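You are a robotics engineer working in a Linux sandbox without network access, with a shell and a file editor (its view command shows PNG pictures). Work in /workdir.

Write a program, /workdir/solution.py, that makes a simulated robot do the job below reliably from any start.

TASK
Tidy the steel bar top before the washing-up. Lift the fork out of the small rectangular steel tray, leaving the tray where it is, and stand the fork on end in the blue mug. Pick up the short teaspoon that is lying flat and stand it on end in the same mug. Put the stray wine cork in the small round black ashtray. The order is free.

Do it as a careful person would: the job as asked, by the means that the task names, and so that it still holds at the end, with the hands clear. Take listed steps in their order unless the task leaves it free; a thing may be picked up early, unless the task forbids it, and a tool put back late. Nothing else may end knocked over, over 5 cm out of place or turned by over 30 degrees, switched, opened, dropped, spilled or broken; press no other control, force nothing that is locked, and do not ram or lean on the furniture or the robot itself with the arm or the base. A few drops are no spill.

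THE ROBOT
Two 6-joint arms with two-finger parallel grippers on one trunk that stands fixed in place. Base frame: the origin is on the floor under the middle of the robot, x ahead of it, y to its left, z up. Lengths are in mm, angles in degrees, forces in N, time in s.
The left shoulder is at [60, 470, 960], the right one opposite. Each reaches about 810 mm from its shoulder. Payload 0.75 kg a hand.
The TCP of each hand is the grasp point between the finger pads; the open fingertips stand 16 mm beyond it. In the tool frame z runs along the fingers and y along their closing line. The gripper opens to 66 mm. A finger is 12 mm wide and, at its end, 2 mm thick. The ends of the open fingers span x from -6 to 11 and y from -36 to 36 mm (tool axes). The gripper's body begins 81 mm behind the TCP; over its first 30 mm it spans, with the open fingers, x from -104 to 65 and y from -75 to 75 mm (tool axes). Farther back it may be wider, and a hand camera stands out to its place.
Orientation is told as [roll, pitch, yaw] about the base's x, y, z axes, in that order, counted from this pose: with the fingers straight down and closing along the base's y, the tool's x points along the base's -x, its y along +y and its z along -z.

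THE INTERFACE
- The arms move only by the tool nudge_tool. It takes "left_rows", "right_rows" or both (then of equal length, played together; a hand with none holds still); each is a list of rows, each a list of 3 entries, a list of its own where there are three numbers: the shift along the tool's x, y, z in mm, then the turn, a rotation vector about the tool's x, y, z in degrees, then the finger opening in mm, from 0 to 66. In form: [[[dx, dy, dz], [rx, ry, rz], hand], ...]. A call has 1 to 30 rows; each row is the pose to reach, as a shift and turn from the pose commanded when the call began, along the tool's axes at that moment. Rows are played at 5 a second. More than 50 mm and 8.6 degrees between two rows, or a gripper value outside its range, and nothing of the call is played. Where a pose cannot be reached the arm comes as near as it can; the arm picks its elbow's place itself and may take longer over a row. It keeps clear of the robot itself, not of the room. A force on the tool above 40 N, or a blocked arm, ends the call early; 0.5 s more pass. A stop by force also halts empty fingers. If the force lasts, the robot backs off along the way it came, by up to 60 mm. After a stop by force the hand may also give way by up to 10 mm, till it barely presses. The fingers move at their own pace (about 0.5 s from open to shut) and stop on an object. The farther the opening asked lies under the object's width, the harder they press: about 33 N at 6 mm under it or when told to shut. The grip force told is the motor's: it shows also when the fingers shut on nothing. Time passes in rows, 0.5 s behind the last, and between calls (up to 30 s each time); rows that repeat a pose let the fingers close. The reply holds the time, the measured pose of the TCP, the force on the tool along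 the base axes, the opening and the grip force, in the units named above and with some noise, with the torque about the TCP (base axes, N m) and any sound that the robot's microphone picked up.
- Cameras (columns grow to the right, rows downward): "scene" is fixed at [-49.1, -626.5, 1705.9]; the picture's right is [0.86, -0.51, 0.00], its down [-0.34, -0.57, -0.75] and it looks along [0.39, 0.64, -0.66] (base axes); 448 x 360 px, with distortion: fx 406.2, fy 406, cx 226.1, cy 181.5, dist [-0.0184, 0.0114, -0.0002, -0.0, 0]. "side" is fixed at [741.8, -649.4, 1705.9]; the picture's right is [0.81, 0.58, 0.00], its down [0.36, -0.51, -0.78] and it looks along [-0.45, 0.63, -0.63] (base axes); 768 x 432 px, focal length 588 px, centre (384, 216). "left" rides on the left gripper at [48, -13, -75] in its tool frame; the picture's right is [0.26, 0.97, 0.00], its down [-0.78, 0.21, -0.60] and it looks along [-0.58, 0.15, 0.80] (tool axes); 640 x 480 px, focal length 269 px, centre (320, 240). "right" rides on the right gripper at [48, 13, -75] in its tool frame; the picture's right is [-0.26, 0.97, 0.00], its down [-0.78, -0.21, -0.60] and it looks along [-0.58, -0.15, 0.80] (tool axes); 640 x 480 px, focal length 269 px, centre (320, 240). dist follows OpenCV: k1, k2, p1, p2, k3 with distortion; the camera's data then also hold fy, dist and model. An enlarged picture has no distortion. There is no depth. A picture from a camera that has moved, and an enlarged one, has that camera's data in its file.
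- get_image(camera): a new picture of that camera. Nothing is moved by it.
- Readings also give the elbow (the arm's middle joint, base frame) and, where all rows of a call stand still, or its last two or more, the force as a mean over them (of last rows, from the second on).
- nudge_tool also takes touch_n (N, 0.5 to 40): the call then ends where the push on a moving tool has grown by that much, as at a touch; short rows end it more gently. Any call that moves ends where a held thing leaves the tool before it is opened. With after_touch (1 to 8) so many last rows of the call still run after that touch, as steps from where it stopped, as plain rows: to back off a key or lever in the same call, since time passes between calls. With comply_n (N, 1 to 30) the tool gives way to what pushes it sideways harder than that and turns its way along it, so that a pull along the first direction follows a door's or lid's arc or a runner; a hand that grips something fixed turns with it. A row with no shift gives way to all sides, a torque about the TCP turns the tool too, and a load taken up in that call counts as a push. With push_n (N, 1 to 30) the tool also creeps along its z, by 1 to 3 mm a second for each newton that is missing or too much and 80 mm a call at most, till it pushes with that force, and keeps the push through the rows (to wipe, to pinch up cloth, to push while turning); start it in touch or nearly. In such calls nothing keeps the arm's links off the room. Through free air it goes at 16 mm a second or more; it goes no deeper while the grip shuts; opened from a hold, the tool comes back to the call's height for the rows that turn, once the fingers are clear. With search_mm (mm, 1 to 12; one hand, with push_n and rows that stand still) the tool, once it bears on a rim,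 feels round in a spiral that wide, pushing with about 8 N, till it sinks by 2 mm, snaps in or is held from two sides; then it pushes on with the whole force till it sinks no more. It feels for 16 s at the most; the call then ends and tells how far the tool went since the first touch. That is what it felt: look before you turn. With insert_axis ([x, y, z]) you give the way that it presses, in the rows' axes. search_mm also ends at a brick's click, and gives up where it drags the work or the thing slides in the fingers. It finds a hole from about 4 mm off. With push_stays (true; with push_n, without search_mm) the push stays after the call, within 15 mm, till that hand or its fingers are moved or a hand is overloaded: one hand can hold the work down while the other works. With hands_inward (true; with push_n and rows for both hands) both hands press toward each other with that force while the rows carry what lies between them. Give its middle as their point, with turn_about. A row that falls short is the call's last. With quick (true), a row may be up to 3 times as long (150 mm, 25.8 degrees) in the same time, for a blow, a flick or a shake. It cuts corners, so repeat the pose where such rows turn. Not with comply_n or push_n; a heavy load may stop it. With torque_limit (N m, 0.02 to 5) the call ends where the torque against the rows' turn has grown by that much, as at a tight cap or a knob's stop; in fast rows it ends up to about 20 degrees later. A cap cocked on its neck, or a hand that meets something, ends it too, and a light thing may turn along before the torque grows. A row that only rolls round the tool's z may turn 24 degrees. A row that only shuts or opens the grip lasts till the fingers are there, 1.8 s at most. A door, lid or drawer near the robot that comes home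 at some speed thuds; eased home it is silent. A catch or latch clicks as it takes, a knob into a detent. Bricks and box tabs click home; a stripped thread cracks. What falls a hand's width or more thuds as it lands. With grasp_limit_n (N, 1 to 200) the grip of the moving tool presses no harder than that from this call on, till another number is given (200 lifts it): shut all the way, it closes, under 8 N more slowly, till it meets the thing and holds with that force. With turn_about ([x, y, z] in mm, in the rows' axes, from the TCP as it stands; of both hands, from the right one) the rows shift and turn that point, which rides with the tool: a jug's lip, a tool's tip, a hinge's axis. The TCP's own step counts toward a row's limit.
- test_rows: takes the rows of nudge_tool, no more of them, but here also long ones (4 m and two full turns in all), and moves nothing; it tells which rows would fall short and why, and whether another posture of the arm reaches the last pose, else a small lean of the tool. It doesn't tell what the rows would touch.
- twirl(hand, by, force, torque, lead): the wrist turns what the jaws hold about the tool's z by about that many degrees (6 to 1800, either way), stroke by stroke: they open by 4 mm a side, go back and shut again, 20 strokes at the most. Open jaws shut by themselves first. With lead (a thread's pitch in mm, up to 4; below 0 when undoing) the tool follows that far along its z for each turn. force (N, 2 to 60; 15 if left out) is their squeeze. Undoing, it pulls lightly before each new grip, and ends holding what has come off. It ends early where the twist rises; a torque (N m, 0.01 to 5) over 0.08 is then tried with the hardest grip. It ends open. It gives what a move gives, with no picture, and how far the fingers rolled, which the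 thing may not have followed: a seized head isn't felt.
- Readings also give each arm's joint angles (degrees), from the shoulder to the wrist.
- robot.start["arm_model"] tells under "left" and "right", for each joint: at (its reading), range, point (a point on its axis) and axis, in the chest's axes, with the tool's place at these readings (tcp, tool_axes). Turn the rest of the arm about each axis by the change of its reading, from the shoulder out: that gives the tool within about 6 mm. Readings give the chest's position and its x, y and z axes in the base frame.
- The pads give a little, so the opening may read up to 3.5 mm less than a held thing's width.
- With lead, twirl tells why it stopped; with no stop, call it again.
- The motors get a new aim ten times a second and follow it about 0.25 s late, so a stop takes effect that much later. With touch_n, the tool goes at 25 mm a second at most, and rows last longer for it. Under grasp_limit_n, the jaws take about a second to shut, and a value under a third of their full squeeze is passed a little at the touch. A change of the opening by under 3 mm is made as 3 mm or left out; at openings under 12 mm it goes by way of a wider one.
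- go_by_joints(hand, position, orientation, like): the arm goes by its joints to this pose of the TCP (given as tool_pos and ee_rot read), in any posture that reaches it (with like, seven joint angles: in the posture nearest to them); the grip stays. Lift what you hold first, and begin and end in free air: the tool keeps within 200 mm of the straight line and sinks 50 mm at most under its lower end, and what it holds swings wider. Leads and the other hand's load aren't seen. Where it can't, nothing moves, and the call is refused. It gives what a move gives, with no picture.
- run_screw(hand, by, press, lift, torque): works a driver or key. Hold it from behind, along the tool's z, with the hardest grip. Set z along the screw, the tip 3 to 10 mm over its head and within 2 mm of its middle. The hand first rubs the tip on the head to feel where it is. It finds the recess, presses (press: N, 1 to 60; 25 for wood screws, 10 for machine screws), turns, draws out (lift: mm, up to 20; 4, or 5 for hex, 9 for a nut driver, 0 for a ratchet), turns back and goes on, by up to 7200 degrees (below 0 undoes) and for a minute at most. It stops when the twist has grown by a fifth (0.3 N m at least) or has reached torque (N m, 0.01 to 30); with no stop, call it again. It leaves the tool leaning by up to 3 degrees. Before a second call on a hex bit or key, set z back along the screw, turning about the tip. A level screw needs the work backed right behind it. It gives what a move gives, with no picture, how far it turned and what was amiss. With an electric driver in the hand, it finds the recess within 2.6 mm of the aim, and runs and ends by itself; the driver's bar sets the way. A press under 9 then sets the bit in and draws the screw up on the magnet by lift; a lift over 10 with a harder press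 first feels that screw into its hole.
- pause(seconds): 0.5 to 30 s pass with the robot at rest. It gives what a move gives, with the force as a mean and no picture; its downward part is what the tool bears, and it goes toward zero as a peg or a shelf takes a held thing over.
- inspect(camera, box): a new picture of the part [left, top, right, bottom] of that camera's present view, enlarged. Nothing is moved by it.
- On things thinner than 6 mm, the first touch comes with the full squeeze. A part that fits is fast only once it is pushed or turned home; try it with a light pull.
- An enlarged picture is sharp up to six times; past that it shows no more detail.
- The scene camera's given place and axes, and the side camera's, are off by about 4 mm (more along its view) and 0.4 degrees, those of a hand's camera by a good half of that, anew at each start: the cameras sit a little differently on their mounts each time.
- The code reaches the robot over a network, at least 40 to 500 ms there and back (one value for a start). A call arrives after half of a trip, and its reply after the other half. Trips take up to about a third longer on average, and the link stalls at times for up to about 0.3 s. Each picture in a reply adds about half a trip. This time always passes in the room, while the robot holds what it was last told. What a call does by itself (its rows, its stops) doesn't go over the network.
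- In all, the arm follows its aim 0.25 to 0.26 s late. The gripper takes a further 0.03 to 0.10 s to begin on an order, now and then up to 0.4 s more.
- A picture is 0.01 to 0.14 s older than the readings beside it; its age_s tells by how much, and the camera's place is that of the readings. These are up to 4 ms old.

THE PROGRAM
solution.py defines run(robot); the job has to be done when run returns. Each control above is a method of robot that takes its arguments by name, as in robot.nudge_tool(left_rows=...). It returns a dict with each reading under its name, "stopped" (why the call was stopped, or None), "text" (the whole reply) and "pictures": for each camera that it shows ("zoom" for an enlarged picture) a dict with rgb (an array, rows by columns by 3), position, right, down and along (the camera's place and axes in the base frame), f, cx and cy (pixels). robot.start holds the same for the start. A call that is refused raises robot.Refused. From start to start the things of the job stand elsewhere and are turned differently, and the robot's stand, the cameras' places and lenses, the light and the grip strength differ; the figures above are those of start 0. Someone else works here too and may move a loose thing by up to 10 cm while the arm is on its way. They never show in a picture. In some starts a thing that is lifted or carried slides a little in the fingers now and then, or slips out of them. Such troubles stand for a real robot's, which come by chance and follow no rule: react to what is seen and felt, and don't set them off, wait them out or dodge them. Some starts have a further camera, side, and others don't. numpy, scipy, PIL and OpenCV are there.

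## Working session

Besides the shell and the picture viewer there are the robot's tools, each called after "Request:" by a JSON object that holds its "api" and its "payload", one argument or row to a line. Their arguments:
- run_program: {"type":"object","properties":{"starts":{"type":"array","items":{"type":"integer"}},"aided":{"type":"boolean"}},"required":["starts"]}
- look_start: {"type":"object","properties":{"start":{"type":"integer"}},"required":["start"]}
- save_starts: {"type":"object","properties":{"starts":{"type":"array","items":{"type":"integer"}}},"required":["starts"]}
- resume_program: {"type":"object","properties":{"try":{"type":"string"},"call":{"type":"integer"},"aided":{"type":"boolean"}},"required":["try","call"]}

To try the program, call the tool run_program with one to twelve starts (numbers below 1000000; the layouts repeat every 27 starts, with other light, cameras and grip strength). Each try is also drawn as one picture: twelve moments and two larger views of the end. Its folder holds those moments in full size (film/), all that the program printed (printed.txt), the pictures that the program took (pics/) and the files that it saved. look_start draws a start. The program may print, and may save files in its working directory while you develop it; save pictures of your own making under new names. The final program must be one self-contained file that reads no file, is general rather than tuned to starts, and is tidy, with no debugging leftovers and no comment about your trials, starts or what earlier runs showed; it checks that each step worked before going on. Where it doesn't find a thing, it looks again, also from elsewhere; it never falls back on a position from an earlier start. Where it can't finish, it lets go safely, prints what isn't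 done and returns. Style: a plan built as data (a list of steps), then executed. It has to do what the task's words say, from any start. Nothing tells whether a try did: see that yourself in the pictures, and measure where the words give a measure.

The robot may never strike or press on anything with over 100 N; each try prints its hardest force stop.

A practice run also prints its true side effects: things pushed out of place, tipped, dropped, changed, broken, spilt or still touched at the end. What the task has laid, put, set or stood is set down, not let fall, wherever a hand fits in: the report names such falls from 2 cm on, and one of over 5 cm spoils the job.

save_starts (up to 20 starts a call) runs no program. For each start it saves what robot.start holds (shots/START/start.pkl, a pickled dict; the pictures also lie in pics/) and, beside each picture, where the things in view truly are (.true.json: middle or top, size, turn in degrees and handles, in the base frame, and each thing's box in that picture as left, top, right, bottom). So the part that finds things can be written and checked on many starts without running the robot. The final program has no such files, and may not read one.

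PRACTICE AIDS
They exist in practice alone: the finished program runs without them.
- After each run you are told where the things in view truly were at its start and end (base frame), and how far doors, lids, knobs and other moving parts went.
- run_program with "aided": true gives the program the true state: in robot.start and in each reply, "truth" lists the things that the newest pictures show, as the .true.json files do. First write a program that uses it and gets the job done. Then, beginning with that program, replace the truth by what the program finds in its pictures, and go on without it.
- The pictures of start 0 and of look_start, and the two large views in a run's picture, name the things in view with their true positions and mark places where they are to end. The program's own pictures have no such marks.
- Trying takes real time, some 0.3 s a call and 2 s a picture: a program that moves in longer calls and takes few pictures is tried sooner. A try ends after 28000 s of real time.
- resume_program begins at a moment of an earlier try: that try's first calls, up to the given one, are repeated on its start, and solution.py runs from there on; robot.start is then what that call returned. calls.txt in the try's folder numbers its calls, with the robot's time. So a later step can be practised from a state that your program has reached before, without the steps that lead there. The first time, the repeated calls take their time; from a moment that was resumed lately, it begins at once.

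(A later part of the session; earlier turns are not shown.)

View /workdir/v/a.png

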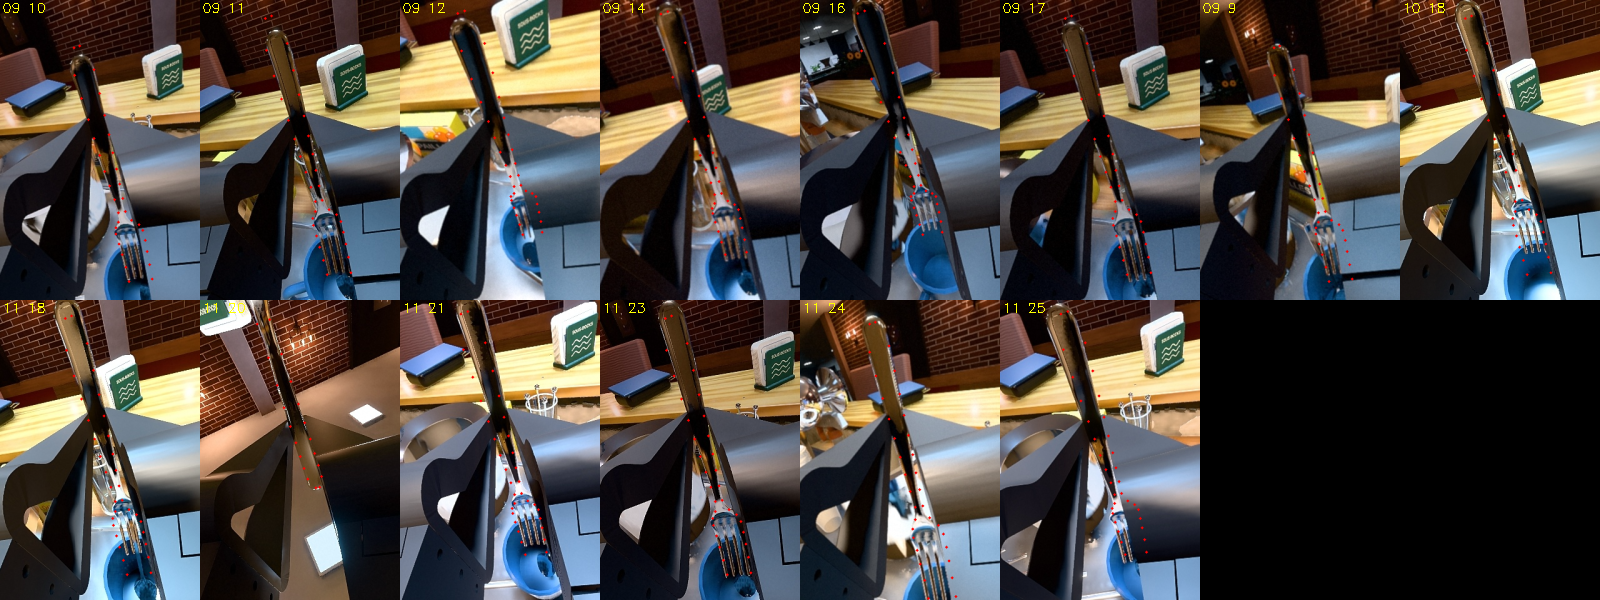

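```bash
cd /workdir && wc -l src/*.py && cat build.sh && cat src/a_head.py src/b_bar.py src/i_job.py
```

```text
   81 src/a_head.py
  166 src/b_bar.py
   75 src/c_kin.py
  150 src/d_view.py
  156 src/e_calib.py
  172 src/f_plan.py
  106 src/g_arm.py
  167 src/h_find.py
  417 src/i_job.py
 1490 total
#!/bin/bash
# build.sh final | cheat | log | gather
cd /workdir; cat src/*.py > solution.py
if [ "$1" != final ]; then echo "CHEAT='$1'=='cheat'; GATHER='$1'=='gather'" >> solution.py; cat dev.py >> solution.py; fi
python -m py_compile solution.py
"""Tidy the bar top: the cork into the ashtray, the teaspoon and the fork on end into the mug.

All places are in the bar's frame: mm, with the base frame's axes and heights. Where the bar
stands, and how each arm differs from its readings, is measured from the ribs in the steel top.
Poses are 4 x 4 matrices, and most functions take whole stacks of them.
"""
from dataclasses import dataclass, replace
from functools import partial
from itertools import groupby, permutations, product
from typing import Callable

import cv2
import numpy as np
from scipy.fft import irfft2, rfft2
from scipy.ndimage import correlate1d, gaussian_filter1d
from scipy.optimize import least_squares
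from scipy.spatial.distance import cdist
from scipy.spatial.transform import Rotation

HANDS = ("left", "right")
X, Y, Z = range(3)


class Setback(Exception):
    """A step did not work out and may be tried again."""


# ---------------------------------------------------------------------------- poses

def shift(x=0.0, y=0.0, z=0.0):
    x, y, z = np.broadcast_arrays(x, y, z)
    pose = np.tile(np.eye(4), x.shape + (1, 1))
    pose[..., :3, 3] = np.stack([x, y, z], -1)
    return pose


def turn(axis, degrees):
    angle = np.radians(degrees)
    i, j = (axis + 1) % 3, (axis + 2) % 3
    pose = np.tile(np.eye(4), np.shape(angle) + (1, 1))
    pose[..., i, i] = pose[..., j, j] = np.cos(angle)
    pose[..., j, i] = np.sin(angle)
    pose[..., i, j] = -np.sin(angle)
    return pose


def twist(vector):
    """The pose that turns by a rotation vector (first three, degrees) and shifts by the rest."""
    vector = np.asarray(vector, float)
    pose = shift(*np.moveaxis(vector[..., 3:], -1, 0))
    pose[..., :3, :3] = Rotation.from_rotvec(vector[..., :3], degrees=True).as_matrix()
    return pose


def untwist(pose):
    return np.concatenate([Rotation.from_matrix(pose[..., :3, :3]).as_rotvec(degrees=True),
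                           pose[..., :3, 3]], -1)


def transform(pose, points):
    return points @ np.swapaxes(pose[..., :3, :3], -1, -2) + pose[..., None, :3, 3]


def carry(pose, balls):
    """Moves balls (x, y, z, radius) by a pose."""
    centres = transform(pose, balls[:, :3])
    return np.concatenate([centres, np.broadcast_to(balls[:, 3:], centres.shape[:-1] + (1,))], -1)


def heading(pose):
    return np.degrees(np.arctan2(pose[..., 1, 0], pose[..., 0, 0]))


def grid(*values):
    """Every combination of the values, as one array for each argument."""
    return np.array(list(product(*values)), float).T


inverse = np.linalg.inv
norm = np.linalg.norm


# ---------------------------------------------------------------------------- the bar

TOP = 920.0
STEEL = ((-140, 285), (-130, 800))      # x and y range of the flat top beside the sink
# Each fan of ribs: its centre, the radius where the ribs begin, and their outer ends.
RIB_FANS = (
    ((-127.9, 708.3), 100, (
        (-68.2, 187.2), (-23.0, 181.4), (28.9, 180.8), (78.7, 184.0), (79.7, 264.9),
        (76.2, 331.2), (78.8, 393.6), (76.4, 450.3), (84.2, 527.5), (79.7, 593.9),
        (77.0, 661.3), (81.0, 728.7), (77.9, 803.7), (73.9, 905.0), (41.2, 941.8))),
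    ((59.3, -146.5), 82, (
        (248.8, -87.2), (249.8, -36.4), (248.3, 18.9), (249.1, 74.7), (242.8, 128.6),
        (202.5, 135.6), (158.8, 146.7), (109.5, 142.2), (59.5, 129.1), (9.4, 129.0),
        (-90.7, 124.4), (-137.9, 117.5), (-137.4, 57.1), (-136.5, 5.5), (-138.4, -46.1),
        (-140.4, -114.1))),
)
BAR_EDGES = (((-168, -500), (-168, 1000)), ((286, -500), (286, 250)), ((-100, -134), (200, -134)))
# The bar's equipment, as rods (end, end, radius): beer tower, sink tap, cups, bin and beer taps.
FITTINGS = [((155, 455, 1196), (155, 1100, 1196), 50), ((155, 670, TOP), (155, 670, 1196), 50),
            ((267, -364, TOP), (267, -364, 1020), 60), ((267, -364, 1050), (120, -345, 1040), 35),
            ((105, 480, TOP), (105, 480, 1110), 35), ((195, 335, TOP), (195, 335, 1060), 87)]
for tap in (455, 565, 765):
    FITTINGS += [((50, tap, 1196), (225, tap, 1196), 27), ((50, tap, 1196), (50, tap, 1310), 18),
                 ((46, tap, 1196), (42, tap, 1110), 10)]
BACK_ZONES = ((300, -2000, 1110), (165, 440, 1170))    # kept out of: beyond this x and y, under this z


# ---------------------------------------------------------------------------- the things

def box_distance(*excess):
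    """The signed distance from a box, given how far a point lies beyond its faces along each axis."""
    return np.sqrt(sum(np.maximum(e, 0) ** 2 for e in excess)) + np.minimum(np.maximum.reduce(excess), 0)


def rod_distance(points, start, end, radius):
    axis = np.subtract(end, start, dtype=np.float32)
    offset = points - np.float32(start)
    offset -= np.clip(offset @ axis / (axis @ axis), 0, 1)[..., None] * axis
    return np.sqrt(np.einsum("...i,...i", offset, offset)) - radius


def rod_balls(start, end, radius):
    count = 2 + int(norm(np.subtract(end, start)) / radius / 1.2)
    return np.linspace((*start, radius), (*end, radius), count)


def circle(radius, z, count=48):
    angle = np.arange(count) * 2 * np.pi / count
    return np.c_[radius * np.cos(angle), radius * np.sin(angle), np.full(count, z)]


def sides(length, width, z):
    """The ends of a rectangle's four sides."""
    corners = np.array([(1, -1, 1), (1, 1, 1), (-1, 1, 1), (-1, -1, 1)]) * [length / 2, width / 2, z]
    return zip(corners, np.roll(corners, 1, 0))


@dataclass
class Dish:
    """An open thing with an upright wall; it is round unless it has a length."""
    width: float
    height: float
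    wall: float
    floor: float
    length: float = None

    def inset(self, points):
        x, y = points[..., 0], points[..., 1]
        if self.length:
            return np.minimum(self.length / 2 - abs(x), self.width / 2 - abs(y))
        return self.width / 2 - np.hypot(x, y)

    def distance(self, points):
        return box_distance(abs(self.inset(points) - self.wall / 2) - self.wall / 2, points[..., 2] - self.height)

    def support(self, points):
        """The height at which it bears something laid over the points."""
        inset = self.inset(points)
        return np.select([inset > self.wall + 1, inset > -1], [self.floor, self.height])

    def balls(self):
        if self.length:
            return np.vstack([rod_balls(*side, 13) for side in sides(self.length, self.width, 15)])
        return np.c_[circle((self.width - self.wall) / 2, self.height - 9, 20), np.full(20, 9)]


class Mug(Dish):
    BODY = (0, 0, 16), (0, 0, 78), 43
    HANDLE = (((45, 0, 75), (68, 0, 72), 9), ((68, 0, 72), (66, 0, 30), 9), ((66, 0, 30), (45, 0, 22), 9))

    def distance(self, points):
        return np.minimum.reduce([super().distance(points)] + [rod_distance(points, *rod) for rod in self.HANDLE])

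    def balls(self):
        return np.vstack([rod_balls(*rod) for rod in (self.BODY, *self.HANDLE)])


@dataclass
class Piece:
    """A long thing as it lies: at each place along x, its half width and its middle's height."""
    along: tuple
    half_width: tuple
    height: tuple

    def section(self, x):
        return np.interp(x, self.along, self.half_width), np.interp(x, self.along, self.height)

    def line(self, start, end, step, side=0.0, margin=0.0):
        """Points along it, so many half widths and a margin off its middle."""
        x = np.arange(start, end + 1, step)
        half_width, height = self.section(x)
        return np.c_[x, side * (half_width + margin), height]

    def distance(self, points):
        half_width, height = self.section(points[..., 0])
        return box_distance(abs(points[..., 0]) - self.along[-1], abs(points[..., 1]) - half_width,
                            abs(points[..., 2] - height) - np.minimum(half_width, height))

    def balls(self):
        middle = self.line(self.along[0] + 6, self.along[-1] - 4, 8)
        return np.c_[middle, self.section(middle[:, 0])[0] + 3]


SHAPES = {
    "mug": Mug(78, 95, 4, 6),
    "ashtray": Dish(78, 28, 6, 8),
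    "tray": Dish(150, 25, 2, 4, length=200),
    "cork": Piece((-22, 22), (11, 11), (11, 11)),
    "fork": Piece((-97.5, -94, -80, -27, 10, 18, 30, 41, 50, 75, 97.5),
                  (1.5, 5, 5.4, 4, 2.5, 3.2, 8.5, 11.5, 12, 11.5, 10.5),
                  (2, 2, 3, 7, 11, 11, 7, 3, 2, 8, 20)),
    "teaspoon": Piece((-70, -68, -63, -20, 15, 24, 27, 33, 41, 48, 57, 64, 68, 70),
                      (1, 3.2, 4.3, 3.6, 2.2, 2.5, 6.5, 11.3, 13.8, 14.3, 12.5, 9, 5.2, 1),
                      (2, 2, 2.5, 7, 11, 12, 12, 11, 10, 10, 10, 10, 10, 10)),
}


def room_distance(points, things):
    """The distance of points from everything but the bar's top."""
    gaps = [rod_distance(points, *rod) for rod in FITTINGS]
    gaps += [box_distance(x - points[..., 0], y - points[..., 1], points[..., 2] - z) for x, y, z in BACK_ZONES]
    gaps += [SHAPES[name].distance(transform(np.float32(inverse(pose)), points)) for name, pose in things.items()]
    return np.minimum.reduce(gaps)


def blockers_of(things):
    """Balls that fill the fittings and the things, which hide what lies behind them."""
    return np.vstack([rod_balls(*rod) for rod in FITTINGS]
                     + [carry(pose, SHAPES[name].balls()) for name, pose in things.items()])


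def resting_poses(name, places, things):
    """The poses of a thing at places (x, y, heading); a piece lies on the floors and rims under it."""
    poses = shift(places[:, 0], places[:, 1], TOP) @ turn(Z, places[:, 2])
    shape = SHAPES[name]
    if not isinstance(shape, Piece):
        return poses
    middle = shape.line(shape.along[0] + 2, shape.along[-1] - 2, 3)
    points, needed = transform(poses, middle), np.zeros((len(poses), len(middle)))
    for dish in {"tray", "ashtray"} & set(things):
        support = SHAPES[dish].support(transform(inverse(things[dish]), points))
        needed = np.maximum(needed, support - middle[:, 2] + middle[:, 2].min())
    pitches = np.array(sorted(range(-24, 25, 2), key=abs))
    lifts = (needed[:, None] + np.sin(np.radians(pitches))[:, None] * middle[:, 0]).max(2)
    return poses @ shift(z=lifts.min(1)) @ turn(Y, pitches[lifts.argmin(1)])


# ---------------------------------------------------------------------------- looking

HALVES = (((-150, 280), (-130, 280)), ((-150, 250), (180, 600)))
SURVEY = {"right": (((-130, 130), (-90, 90)), ((-100, 260), (70, 250))),
          "left": (((-140, 60), (340, 580)), ((-140, 80), (130, 370)))}
NEARBY = 110     # how far from its last place a thing is sought


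def lattice(area):
    return grid(*(np.linspace(*span, 5) for span in area), [TOP]).T


class Workplace:
    """The robot at the bar, with what it knows of where the things are."""

    def __init__(self, robot):
        self.robot = robot
        self.calibration = Calibration()
        self.arms = {hand: Arm(robot, hand, self.calibration) for hand in HANDS}
        self.whole = robot.start["pictures"]
        self.fixed = [camera for camera in self.whole if camera not in HANDS]
        self.things = {}        # the poses of the things that are not in a hand
        self.stowed = set()     # the pieces that are in their vessels
        self.vain = []          # the places from which a hand has looked in vain

    def other(self, arm):
        return next(other for other in self.arms.values() if other is not arm)

    def others(self, *names):
        return {name: pose for name, pose in self.things.items() if name not in names}

    def balls(self, name):
        return carry(self.things[name], SHAPES[name].balls())

    def space(self, arm):
        load = arm.load and carry(arm.load[1], SHAPES[arm.load[0]].balls())
        return Space(arm.hand, arm.shoulder, arm.least_bend, self.things, arm.gap, self.other(arm).balls(),
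                     load, 25 if self.calibration.fits[arm.hand] < 2 else 0)

    def go(self, arm, joints):
        for _ in range(3):
            if travel(arm.joints, joints) < 2 or arm.follow(self.space(arm).route(arm.joints, joints), 0.8 if arm.load else 1):
                return
        raise Setback(f"the {arm.hand} arm does not keep to its way")

    def view(self, camera, picture):
        arm = self.arms.get(camera)
        pose = self.calibration.camera_pose(camera, told_pose(picture), arm and arm.readings)
        view = make_view(picture, pose, np.vstack([other.balls() for other in self.arms.values() if other is not arm]))
        return without_fingers(view, camera, arm.gap) if arm else view

    def learn(self, camera, picture):
        arm = self.arms.get(camera)
        blockers = blockers_of(self.things) if self.calibration.fits["bar"] else NOWHERE
        return self.calibration.learn(self.view(camera, picture), camera, told_pose(picture),
                                      arm and arm.readings, blockers)

    def snap(self, arm):
        return self.learn(arm.hand, self.robot.get_image(camera=arm.hand)["pictures"][arm.hand])

    def zoom(self, camera, points):
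        """An enlarged picture from a fixed camera that takes in the points."""
        whole = self.view(camera, self.whole[camera])
        size, pixels = np.array(whole.free.shape[::-1]), whole.pixels(points)
        half = np.clip((np.ptp(pixels, axis=0) / size).max() / 2, 0.1, 0.5) * size
        middle = np.clip((pixels.min(0) + pixels.max(0)) / 2, half, size - half)
        box = np.round([*middle - half, *middle + half]).astype(int).tolist()
        return self.robot.inspect(camera=camera, box=box)["pictures"]["zoom"]

    def overview(self):
        return [self.learn(camera, self.zoom(camera, lattice(area))) for camera in self.fixed for area in HALVES]

    def glance(self, arm, name):
        """Pictures of a thing and its surroundings, from a hand's camera and from the fixed ones."""
        points = np.vstack([lattice(self.things[name][:2, 3, None] + [-130, 130]), self.balls(name)[:, :3] + [0, 0, 100]])
        return [self.snap(arm)] + [self.view(camera, self.zoom(camera, points)) for camera in self.fixed]

    def face(self, arm, points, distances, ignored=(), near=None):
        """Brings a hand's camera to a place from which it sees the points."""
        tools = viewpoints(arm.hand, points.mean(0), distances)
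        space = self.space(arm)
        which, joints, cost = replace(space, margin=space.margin + ROOMY).strokes(tools.poses[:, None], on_top=False)
        if not len(which):
            raise Setback(f"the {arm.hand} hand finds no place to look from")
        cameras = tools.poses[which] @ hand_camera(arm.hand)
        views = replace(self.view(arm.hand, self.whole[arm.hand]), pose=cameras)
        seen = views.sees(points, blockers_of(self.others(*ignored))).mean(1)
        cost += tools.cost[which] + 100 * (1 - seen) + travel(arm.joints if near is None else near, joints[:, 0]) / 6
        for eye in self.vain:
            cost += np.maximum(130 - norm(cameras[:, :3, 3] - eye, axis=1), 0) / 3
        self.go(arm, joints[cost.argmin(), 0])

    def spot(self, name, views, area):
        """Notes where the views show a thing within an area; tells whether they do."""
        others = self.others(name, *self.stowed)
        pose, before = detect(name, views, area, others), self.things.get(name)
        if pose is None:
            return False
        if name == "mug":
            unmoved = before is not None and norm((pose - before)[:2, 3]) < 20
            pose = (pose @ turn(Z, heading(before) - heading(pose)) if unmoved
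                    else turned_to_handle(pose, views, others))
        self.things[name] = pose
        return True

    def follow_up(self, name, views):
        return self.spot(name, views, around(self.things[name], NEARBY))

    def look_at(self, arm, name, near=None):
        """Takes a close look at a thing, and forgets its place if it is not about there."""
        self.face(arm, self.balls(name)[:, :3], (210, 270), [name], near)
        if not self.follow_up(name, self.glance(arm, name)):
            del self.things[name]
            raise Setback(f"the {name} is not where it was")

    def find_bar(self):
        """Takes pictures until the ribs in several of them agree on where the bar stands."""
        looks = [self.overview] + [partial(self.snap, arm) for arm in self.arms.values()]
        for order in permutations(looks):
            self.calibration.reset()
            for look in order:
                look()
            if self.calibration.fits["bar"] > 1:
                return self.spot("mug", self.overview(), STEEL)
        raise Setback("the pictures do not show where the bar stands")

    def survey(self):
        """Looks over the whole top with every camera, and finds all the things anew."""
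        views = []
        for hand, areas in SURVEY.items():
            arm = self.arms[hand]
            self.go(self.other(arm), REST)
            for area in areas:
                self.face(arm, lattice(area), (310, 380), set(self.things) - {"mug"})
                views.append(self.snap(arm))
        self.go(arm, REST)
        eyes = [view.pose[:3, 3] for view in views]
        views += self.overview()
        self.things = {name: self.things[name] for name in self.stowed}
        held = {arm.load[0] for arm in self.arms.values() if arm.load}
        if not all([self.spot(name, views, STEEL) for name in SHAPES if name not in self.stowed | held]):
            self.vain += eyes

    def rest(self):
        for arm in self.arms.values():
            self.go(arm, REST)


# ---------------------------------------------------------------------------- handling

DETOUR = 45.0       # the cost of laying a piece down on its way, to take a better grip
LAYING_RISE = 45.0


@dataclass(frozen=True)
class Errand:
    piece: str
    vessel: str
    resting: Callable    # gives the poses that the piece may be left in
    settling: Callable   # and those that it may come to by itself
    rise: float          # from how high it is lowered
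    width: tuple         # the least and the most that the opening reads when it is held
    opening: float       # of the fingers, to take it
    parting: float       # and to let it go


class Courier:
    """Takes one piece to its vessel. Each step raises a Setback unless it has seen or felt that it worked."""

    def __init__(self, place, errand):
        self.place, self.errand = place, errand
        self.arm = self.grip = self.origin = self.goal = None
        self.above = None      # the tool pose from which the hand has gone down, while it is down
        self.detour = False    # whether the piece goes onto the top instead of into its vessel
        self.in_doubt = False  # whether the piece needs a second look before the fingers feel for it
        self.done = False

    def lying(self):
        return self.errand.piece in set(self.place.things) - self.place.stowed

    def holding(self):
        return bool(self.arm and self.arm.load)

    def out_of_hand(self):
        return not self.lying() and not self.holding()

    def lost(self):
        known = self.errand.piece in self.place.things or self.holding()
        return not known or self.errand.vessel not in self.place.things

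    def gripping(self):
        return self.errand.width[0] < self.arm.gap < self.errand.width[1]

    def feel(self):
        if not self.gripping():
            raise Setback(f"the fingers do not hold the {self.errand.piece}")

    def space(self, arm, gap):
        things = self.place.others(self.errand.piece, *self.place.stowed)
        return Space(arm.hand, arm.shoulder, arm.least_bend, things, gap, NOWHERE)

    def goals(self, detour):
        """Where the piece may be put, and from how high it is lowered there."""
        errand, place = self.errand, self.place
        if not detour:
            resting = errand.resting(errand.piece, errand.vessel)
            return replace(resting, poses=place.things[errand.vessel] @ resting.poses), errand.rise
        poses = free_places(errand.piece, place.others(errand.piece))
        onward = np.full(len(poses), 300.0)
        grips = grasps(errand.piece)
        grips = grips[np.argsort(grips.cost)[:30 * (errand.vessel in place.things)]]
        for arm, (grip, awkward) in product(place.arms.values(), zip(grips.poses, grips.cost)):
            placing = self.space(arm, errand.parting).placings(*self.goals(False), grip)[2].min(initial=np.inf)
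            if placing < np.inf:
                which, _, taking = self.space(arm, errand.opening).takings(poses @ grip)
                np.minimum.at(onward, which, awkward + taking + placing)
        if self.holding():
            poses, onward = np.vstack([poses, [self.origin]]), np.r_[onward, 400]
        return Options(poses, DETOUR + onward), LAYING_RISE

    def choose(self):
        """Picks the arm and the grip that suit both the taking and the placing; gives the joints above the piece."""
        errand, grips, best = self.errand, grasps(self.errand.piece), (np.inf,)
        for detour in (False, True):
            if best[0] < DETOUR + 25:
                break
            goals, rise = self.goals(detour)
            for arm in self.place.arms.values():
                which, joints, cost = self.space(arm, errand.opening).takings(self.place.things[errand.piece] @ grips.poses)
                cost += grips.cost[which] + 5 * (arm is not self.arm)
                for k in np.argsort(cost):
                    if cost[k] + goals.cost.min(initial=np.inf) < best[0]:
                        _, ends, placing = self.space(arm, errand.parting).placings(goals, rise, grips.poses[which[k]])
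                        total = cost[k] + (placing + travel(joints[k, 0], ends[:, 0]) / 10).min(initial=np.inf)
                        if total < best[0]:
                            best = total, arm, grips.poses[which[k]], detour, joints[k, 0]
        if best[0] == np.inf:
            del self.place.things[errand.piece]
            raise Setback(f"no hand gets a grip on the {errand.piece}")
        _, self.arm, self.grip, self.detour, above = best
        self.place.go(self.place.other(self.arm), REST)
        return above

    def hover(self):
        """Goes above the best goal for the grip that the hand has."""
        arm = self.arm
        for self.detour in (self.detour, True):
            goals, rise = self.goals(self.detour)
            which, joints, cost = self.space(arm, self.errand.parting).placings(goals, rise, inverse(arm.load[1]))
            if len(which):
                k = (cost + travel(arm.joints, joints[:, 0]) / 10).argmin()
                self.goal = goals.poses[which[k]]
                self.place.go(arm, joints[k, 0])
                return self.feel()
        raise Setback(f"the {self.errand.piece} cannot be put anywhere")

    def locate(self):
        self.place.survey()
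        if self.errand.vessel not in self.place.things:
            raise Setback(f"the {self.errand.vessel} is not in sight")

    def approach(self):
        place, name = self.place, self.errand.piece
        above = self.choose()
        place.look_at(self.arm, name, above)
        above = self.choose()
        place.go(self.arm, above)
        pose = detect_again(name, place.glance(self.arm, name), place.things[name], place.others(name))
        self.in_doubt = pose is None and not self.in_doubt
        if self.in_doubt:
            raise Setback(f"the {name} is not seen under the hand")
        if pose is not None:
            place.things[name] = pose

    def take(self):
        arm, errand = self.arm, self.errand
        tool = self.place.things[errand.piece] @ self.grip
        self.above, arm.opening = arm.tool, errand.opening
        arm.glide(tool @ shift(z=-25))
        arm.glide(shift(z=7) @ tool)
        arm.touch_down(tool[2, 3] - 14)
        arm.grip(0)
        self.feel()
        self.origin, arm.load = self.place.things.pop(errand.piece), (errand.piece, inverse(self.grip))
        arm.glide(arm.tool @ shift(z=-HOVER))
        self.above = None
        self.feel()

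    def carry(self):
        place, vessel = self.place, self.errand.vessel
        self.hover()
        if not self.detour:
            if not place.follow_up(vessel, place.glance(self.arm, vessel)):
                place.look_at(self.arm, vessel)
            self.hover()

    def lower(self):
        arm = self.arm
        tool, self.above = self.goal @ inverse(arm.load[1]), arm.tool
        arm.glide(shift(z=(arm.tool - tool)[2, 3] / 2) @ tool, 0.4)
        arm.glide(shift(z=12) @ tool, 0.4)
        arm.touch_down(tool[2, 3] - 2)
        self.feel()

    def release(self):
        arm, place = self.arm, self.place
        arm.grip(self.errand.parting)
        arm.load, place.things[self.errand.piece] = None, self.goal
        if not self.detour:
            place.stowed.add(self.errand.piece)
        tool = arm.tool
        for up, back in WITHDRAWAL:
            arm.glide(shift(z=up) @ tool @ shift(z=-back))
        self.above, arm.opening = None, OPEN

    def confirm(self):
        place, piece, vessel = self.place, self.errand.piece, self.errand.vessel
        poses = self.errand.settling(piece, vessel)
        ends = transform(place.things[vessel] @ poses[::97], SHAPES[piece].balls()[:1, :3])[:, 0]
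        arm = self.arm or min(place.arms.values(), key=lambda arm: norm(arm.shoulder - ends[0]))
        for _ in range(3):
            place.face(arm, np.vstack([ends, place.balls(vessel)[:, :3]]), (250, 310), [vessel, *place.stowed])
            views = place.glance(arm, vessel)
            if place.follow_up(vessel, views):
                pose = detect_inside(piece, views, place.things[vessel], poses, place.others(vessel, *place.stowed))
                if pose is not None:
                    place.things[piece], self.done = pose, True
                    return place.stowed.add(piece)
            place.vain.append(views[0].pose[:3, 3])
        place.stowed.discard(piece)
        place.things.pop(piece, None)
        raise Setback(f"the {piece} is not seen in the {vessel}")

    def recover(self):
        """After a setback: notes whether the piece is still held, and brings the hand back up."""
        arm = self.arm
        if arm is None:
            return
        if not (arm.load and self.gripping()):
            arm.load = None
            arm.grip(max(arm.gap, self.errand.opening))
        if self.above is not None:
            above, self.above = self.above, None
            arm.glide(above)
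        if not arm.load:
            arm.opening = OPEN

    def lay_aside(self):
        self.detour = True
        self.hover()
        self.lower()
        self.release()


# ---------------------------------------------------------------------------- the plan

TRIES = 8
ERRANDS = (Errand("cork", "ashtray", lying_in, rolling_in, 45, (15, 26), 42, 31),
           Errand("teaspoon", "mug", standing_in, leaning_in, 122, (0.6, 14), 30, 22),
           Errand("fork", "mug", standing_in, leaning_in, 122, (0.6, 14), 30, 22))


@dataclass(frozen=True)
class Step:
    """Something to do if it is due; after a setback, its remedy is applied and its stage begins again."""
    stage: str
    action: Callable
    due: Callable = lambda: True
    remedy: Callable = lambda: None
    finished: Callable = lambda: True


def make_plan(place, couriers):
    plan = [Step("find the bar", place.find_bar)]
    for courier in couriers:
        errand = courier.errand
        step = partial(Step, f"put the {errand.piece} in the {errand.vessel}", remedy=courier.recover,
                       finished=lambda courier=courier: courier.done)
        plan += [step(courier.locate, courier.lost),
                 step(courier.approach, courier.lying),
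                 step(courier.take, courier.lying),
                 step(courier.carry, courier.holding),
                 step(courier.lower, courier.holding),
                 step(courier.release, courier.holding),
                 step(courier.confirm, courier.out_of_hand),
                 Step(f"let go of the {errand.piece}", courier.lay_aside, courier.holding, courier.recover)]
    return plan + [Step("draw the hands clear", place.rest)]


def attempt(action):
    try:
        action()
        return True
    except Setback as setback:
        print(setback)
        return False


def execute(steps):
    """Goes through the steps of a stage until it is finished; tells whether it is."""
    for _ in range(TRIES):
        failed = next((step for step in steps if step.due() and not attempt(step.action)), None)
        if failed:
            attempt(failed.remedy)
        elif steps[-1].finished():
            return True
    return False


def run(robot):
    place = Workplace(robot)
    plan = make_plan(place, [Courier(place, errand) for errand in ERRANDS])
    for stage, steps in groupby(plan, key=lambda step: step.stage):
        if not (place.calibration.fits["bar"] > 1 or stage == plan[0].stage) or not execute(list(steps)):
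            print("Not done:", stage)
```

```bash
cd /workdir && cat src/h_find.py
```

```text
# ---------------------------------------------------------------------------- finding things

# Tints, as weights for red, green and blue.
DARK, BROWN, WARM = (-0.33, -0.33, -0.33), (0.3, -0.3, -0.9), (1, 0, -1)
BLUE, STEELY = (-1, 0.3, 0.7), (0.6, -0.3, -0.9)
WIDELY, IN_PLACE = 1.35, 0.65     # a match has to be better in a wide area, and may be worse at a known place


def rings(*rows):
    """The lines of a round thing; each row is a radius, a height and the three weights."""
    return [(circle(radius, z), weight) for radius, z, *weight in rows]


def frames(step, *rows):
    """The lines of a rectangular thing; each row is a length, a width, a height and the three weights."""
    return [(straight(*side, step), weight) for length, width, z, *weight in rows for side in sides(length, width, z)]


def strips(name, *rows):
    """The lines along both sides of a piece; each row is from, to, half widths, margin and the three weights."""
    return [(SHAPES[name].line(start, end, 3, side * sign, margin), weight)
            for start, end, side, margin, *weight in rows for sign in (-1, 1)]


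@dataclass
class Appearance:
    lines: list
    tint: tuple       # in which the thing differs from what lies round it
    surround: float   # and how far round it that reaches
    level: float      # the height of its plainest parts
    turns: range      # the headings that look different
    enough: float     # the score from which a match is the thing


APPEARANCES = {
    "mug": Appearance(rings(
        (39, 95, .5, .4, .3), (35, 95, 1, .6, .7), (37, 94, .8, .6, .5), (37, 50, .2, .4, 0),
        (36, 3, .3, .4, .2), (22, 94, -.1, .6, -.1), (46, 95, -.3, -.7, 0),
    ), BLUE, 40, 95, range(1), 0.19),
    "ashtray": Appearance(rings(
        (39, 27, .8, 0, .4), (32, 27, .4, .7, .2), (35.5, 27, .3, .6, .2), (36, 4, .2, 1, -.1),
        (50, 18, .1, -.5, .1), (20, 18, -.1, .1, -.1),
    ), DARK, 25, 22, range(1), 0.23),
    "tray": Appearance(frames(
        8, (198, 148, 25, .8, -.1, .2), (194, 144, 3, .6, .3, .4), (198, 148, 13, .1, .6, 0),
        (160, 110, 4, -.1, -.4, -.2),
    ), DARK, 15, 25, range(0, 180, 3), 0.17),
    "cork": Appearance(frames(
        4, (40, 8, 21, .3, 1, -.3), (40, 19, 15, .8, .7, .4), (40, 19, 7, .3, .9, 0),
        (44, 22, 11, .3, 0, .1), (58, 34, 11, -.1, -.5, -.1),
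    ), WARM, 20, 11, range(0, 180, 15), 0.18),
    "fork": Appearance(strips(
        "fork", (-94, 18, .3, 0, -.1, .3, .1), (-94, 18, 1, 0, .4, .3, .3), (-94, 18, 1, 6, -.1, 0, -.2),
        (-114, -102, 1, 1, 0, -.3, -.3), (21, 48, .4, 0, -.6, .5, -.1), (18, 50, 1, 0, 1, .3, .6),
        (18, 50, 1, 6, 0, -.3, -.2), (51, 54, .4, 0, -.7, .2, .6), (57, 95, .35, 0, .1, .3, .2),
        (54, 95, .95, 0, .3, .3, .3), (54, 95, 1, 7, -.2, -.1, -.4),
    ), DARK, 12, 9, range(0, 360, 3), 0.15),
    "teaspoon": Appearance(strips(
        "teaspoon", (-67, 22, .3, 0, .1, .5, .1), (-67, 22, 1, 0, .7, .1, .2), (-67, 22, 1, 6, -.2, 0, 0),
        (-87, -75, 1, 1, -.6, -.6, -1), (33, 63, .25, 0, .1, .2, .2), (27, 67, .75, 0, .1, .6, .2),
        (25, 70, 1, 0, .6, .2, .4), (25, 70, 1, 7, .2, -.2, -.1), (77, 86, 1, 4, -.3, -.4, -.1),
    ), BROWN, 12, 8, range(0, 360, 4), 0.14),
}
# How the pieces look in their vessels, where the utensils show only their handles.
INSIDE = {
    "cork": APPEARANCES["cork"],
    "teaspoon": Appearance(strips(
        "teaspoon", (-67, -43, .3, 0, 0, .5, .2), (-67, -43, 1, 0, 1, 0, .3), (-67, -43, 1, 5, 0, -.4, -.2),
        (-40, -16, .3, 0, 0, 1, .2), (-40, -16, 1, 0, 1, 0, .3), (-40, -16, 1, 5, 0, -.8, -.2),
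    ), STEELY, 10, 105, range(1), 0.15),
    "fork": Appearance(strips(
        "fork", (-94, -49, .3, 0, 0, .5, .2), (-94, -49, 1, 0, 1, 0, .3), (-94, -49, 1, 5, 0, -.4, -.2),
        (-46, -4, .3, 0, 0, .5, .1), (-46, -4, 1, 0, .5, 0, .1), (-46, -4, 1, 5, 0, -.3, -.1),
    ), STEELY, 10, 125, range(1), 0.15),
}


class Evidence:
    """What some views show of one appearance within an area."""

    def __init__(self, appearance, views, area, things):
        self.appearance, self.area, self.pattern = appearance, area, pattern_of(appearance.lines)
        reach = norm(self.pattern.points[:, :2], axis=1).max() + 20 + np.ptp(self.pattern.points[:, 2])
        self.layers = [Layer(view, np.add(area, [-reach, reach]), TOP + appearance.level, blockers_of(things),
                             appearance.tint, appearance.surround) for view in views]
        self.fields = [blur(layer.field, 0.8) for layer in self.layers]

    def total(self, poses):
        fits = sum(layer.match(field, self.pattern, poses) for layer, field in zip(self.layers, self.fields))
        return fits / abs(self.pattern.weight).sum()

    def seen(self, pose):
        """In how many views the pattern is seen."""
        points, weights = transform(pose, self.pattern.points)[None], abs(self.pattern.weight).sum(1)
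        return sum(look_up(layer.seen, layer.cells(points))[0] @ weights for layer in self.layers) / weights.sum()

    def score(self, pose):
        return self.total(pose[None])[0] / (self.seen(pose) + 0.25) ** 0.85

    def refine(self, name, place, things, stiffness=0.0):
        """The best resting pose near a place (x, y, heading), to which a spring of some stiffness ties it."""
        def fit(places):
            return self.total(resting_poses(name, places, things)) - stiffness * ((places - place) ** 2).sum(1)

        return resting_poses(name, climb(fit, place, 9 * np.eye(3), 8, 60)[1][None], things)[0]

    def rough_places(self, count):
        """The places (x, y, heading) where the pattern fits all the layers together best."""
        pattern = self.pattern[abs(self.pattern.points[:, 2] - self.appearance.level) < 13]
        field = sum(blur(layer.field, 1.3)[::2, ::2] for layer in self.layers)
        field /= np.sqrt(1 + blur(sum(layer.seen[::2, ::2] for layer in self.layers), 5))[..., None]
        spectrum, scores = rfft2(field, axes=(0, 1)), []
        for angle in self.appearance.turns:
            cells = np.round(transform(turn(Z, angle), pattern.points)[:, :2] / (2 * STEP)).astype(int)
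            double = 2 * (np.arctan2(pattern.along[:, 1], pattern.along[:, 0]) + np.radians(angle))
            kernel, edge = np.zeros_like(field), pattern.weight[:, 0]
            np.add.at(kernel, tuple(cells.T), np.c_[edge * np.cos(double), edge * np.sin(double), pattern.weight[:, 1:]])
            scores.append(irfft2((spectrum * rfft2(kernel, axes=(0, 1)).conj()).sum(-1), field.shape[:2]))
        places = self.layers[0].corner + 2 * STEP * np.moveaxis(np.indices(field.shape[:2]), 0, -1)
        within = ((places > np.min(self.area, 1)) & (places < np.max(self.area, 1))).all(-1)
        best, angles = np.max(scores, 0) * within, np.take(self.appearance.turns, np.argmax(scores, 0))
        peaks = np.flatnonzero(within & (best == cv2.dilate(best, np.ones((7, 7)))))
        peaks = peaks[np.argsort(-best.flat[peaks])[:count]]
        return np.c_[places.reshape(-1, 2)[peaks], angles.flat[peaks]]


def around(pose, reach):
    return np.clip(pose[:2, 3, None] + [-reach, reach], *np.transpose(STEEL)[..., None])


def detect(name, views, area, things):
    """The pose of a thing whose middle lies in an area, or None if the views do not show it there."""
    evidence = Evidence(APPEARANCES[name], views, area, things)
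    poses = [evidence.refine(name, place, things) for place in evidence.rough_places(5)]
    pose = max(poses, key=evidence.score, default=None)
    lookalikes = WIDELY if np.ptp(area, axis=1).max() > 300 else 1
    return pose if poses and evidence.score(pose) > lookalikes * evidence.appearance.enough else None


def detect_again(name, views, pose, things):
    """The pose of a thing that should still lie where it was seen, or None if it does not."""
    evidence = Evidence(APPEARANCES[name], views, around(pose, 12), things)
    pose = evidence.refine(name, np.r_[pose[:2, 3], heading(pose)], things, 0.001)
    return pose if evidence.score(pose) > IN_PLACE * evidence.appearance.enough else None


def detect_inside(name, views, vessel, poses, things):
    """The one of these poses in a vessel in which the views show a piece, or None."""
    evidence = Evidence(INSIDE[name], views, around(vessel, 60), things)
    pose = vessel @ poses[evidence.total(vessel @ poses).argmax()]
    return pose if evidence.score(pose) > evidence.appearance.enough else None


def turned_to_handle(mug, views, things):
    """The mug's pose, turned to where the views show blue beside its body."""
    poses = mug @ turn(Z, np.arange(0, 360, 6))
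    points = transform(poses, np.vstack([straight(start, end, 6) for start, end, _ in Mug.HANDLE[:2]]))
    body, votes = carry(mug, rod_balls(*Mug.BODY)), np.zeros(len(poses))
    for view in views:
        behind = np.insert(onto_plane(view.pose[:3, 3], points, TOP), 2, TOP, -1)
        seen = view.sees(behind, body) & view.sees(points, blockers_of(things))
        if seen.any():
            blue = view.sample(blur(np.log(np.float32(view.rgb) + 20) @ np.float32(BLUE), 1), points)
            votes += ((np.clip((blue - np.median(blue[seen])) / 0.3, 0, 1) - 0.25) * seen).sum(1)
    return poses[votes.argmax()]
```

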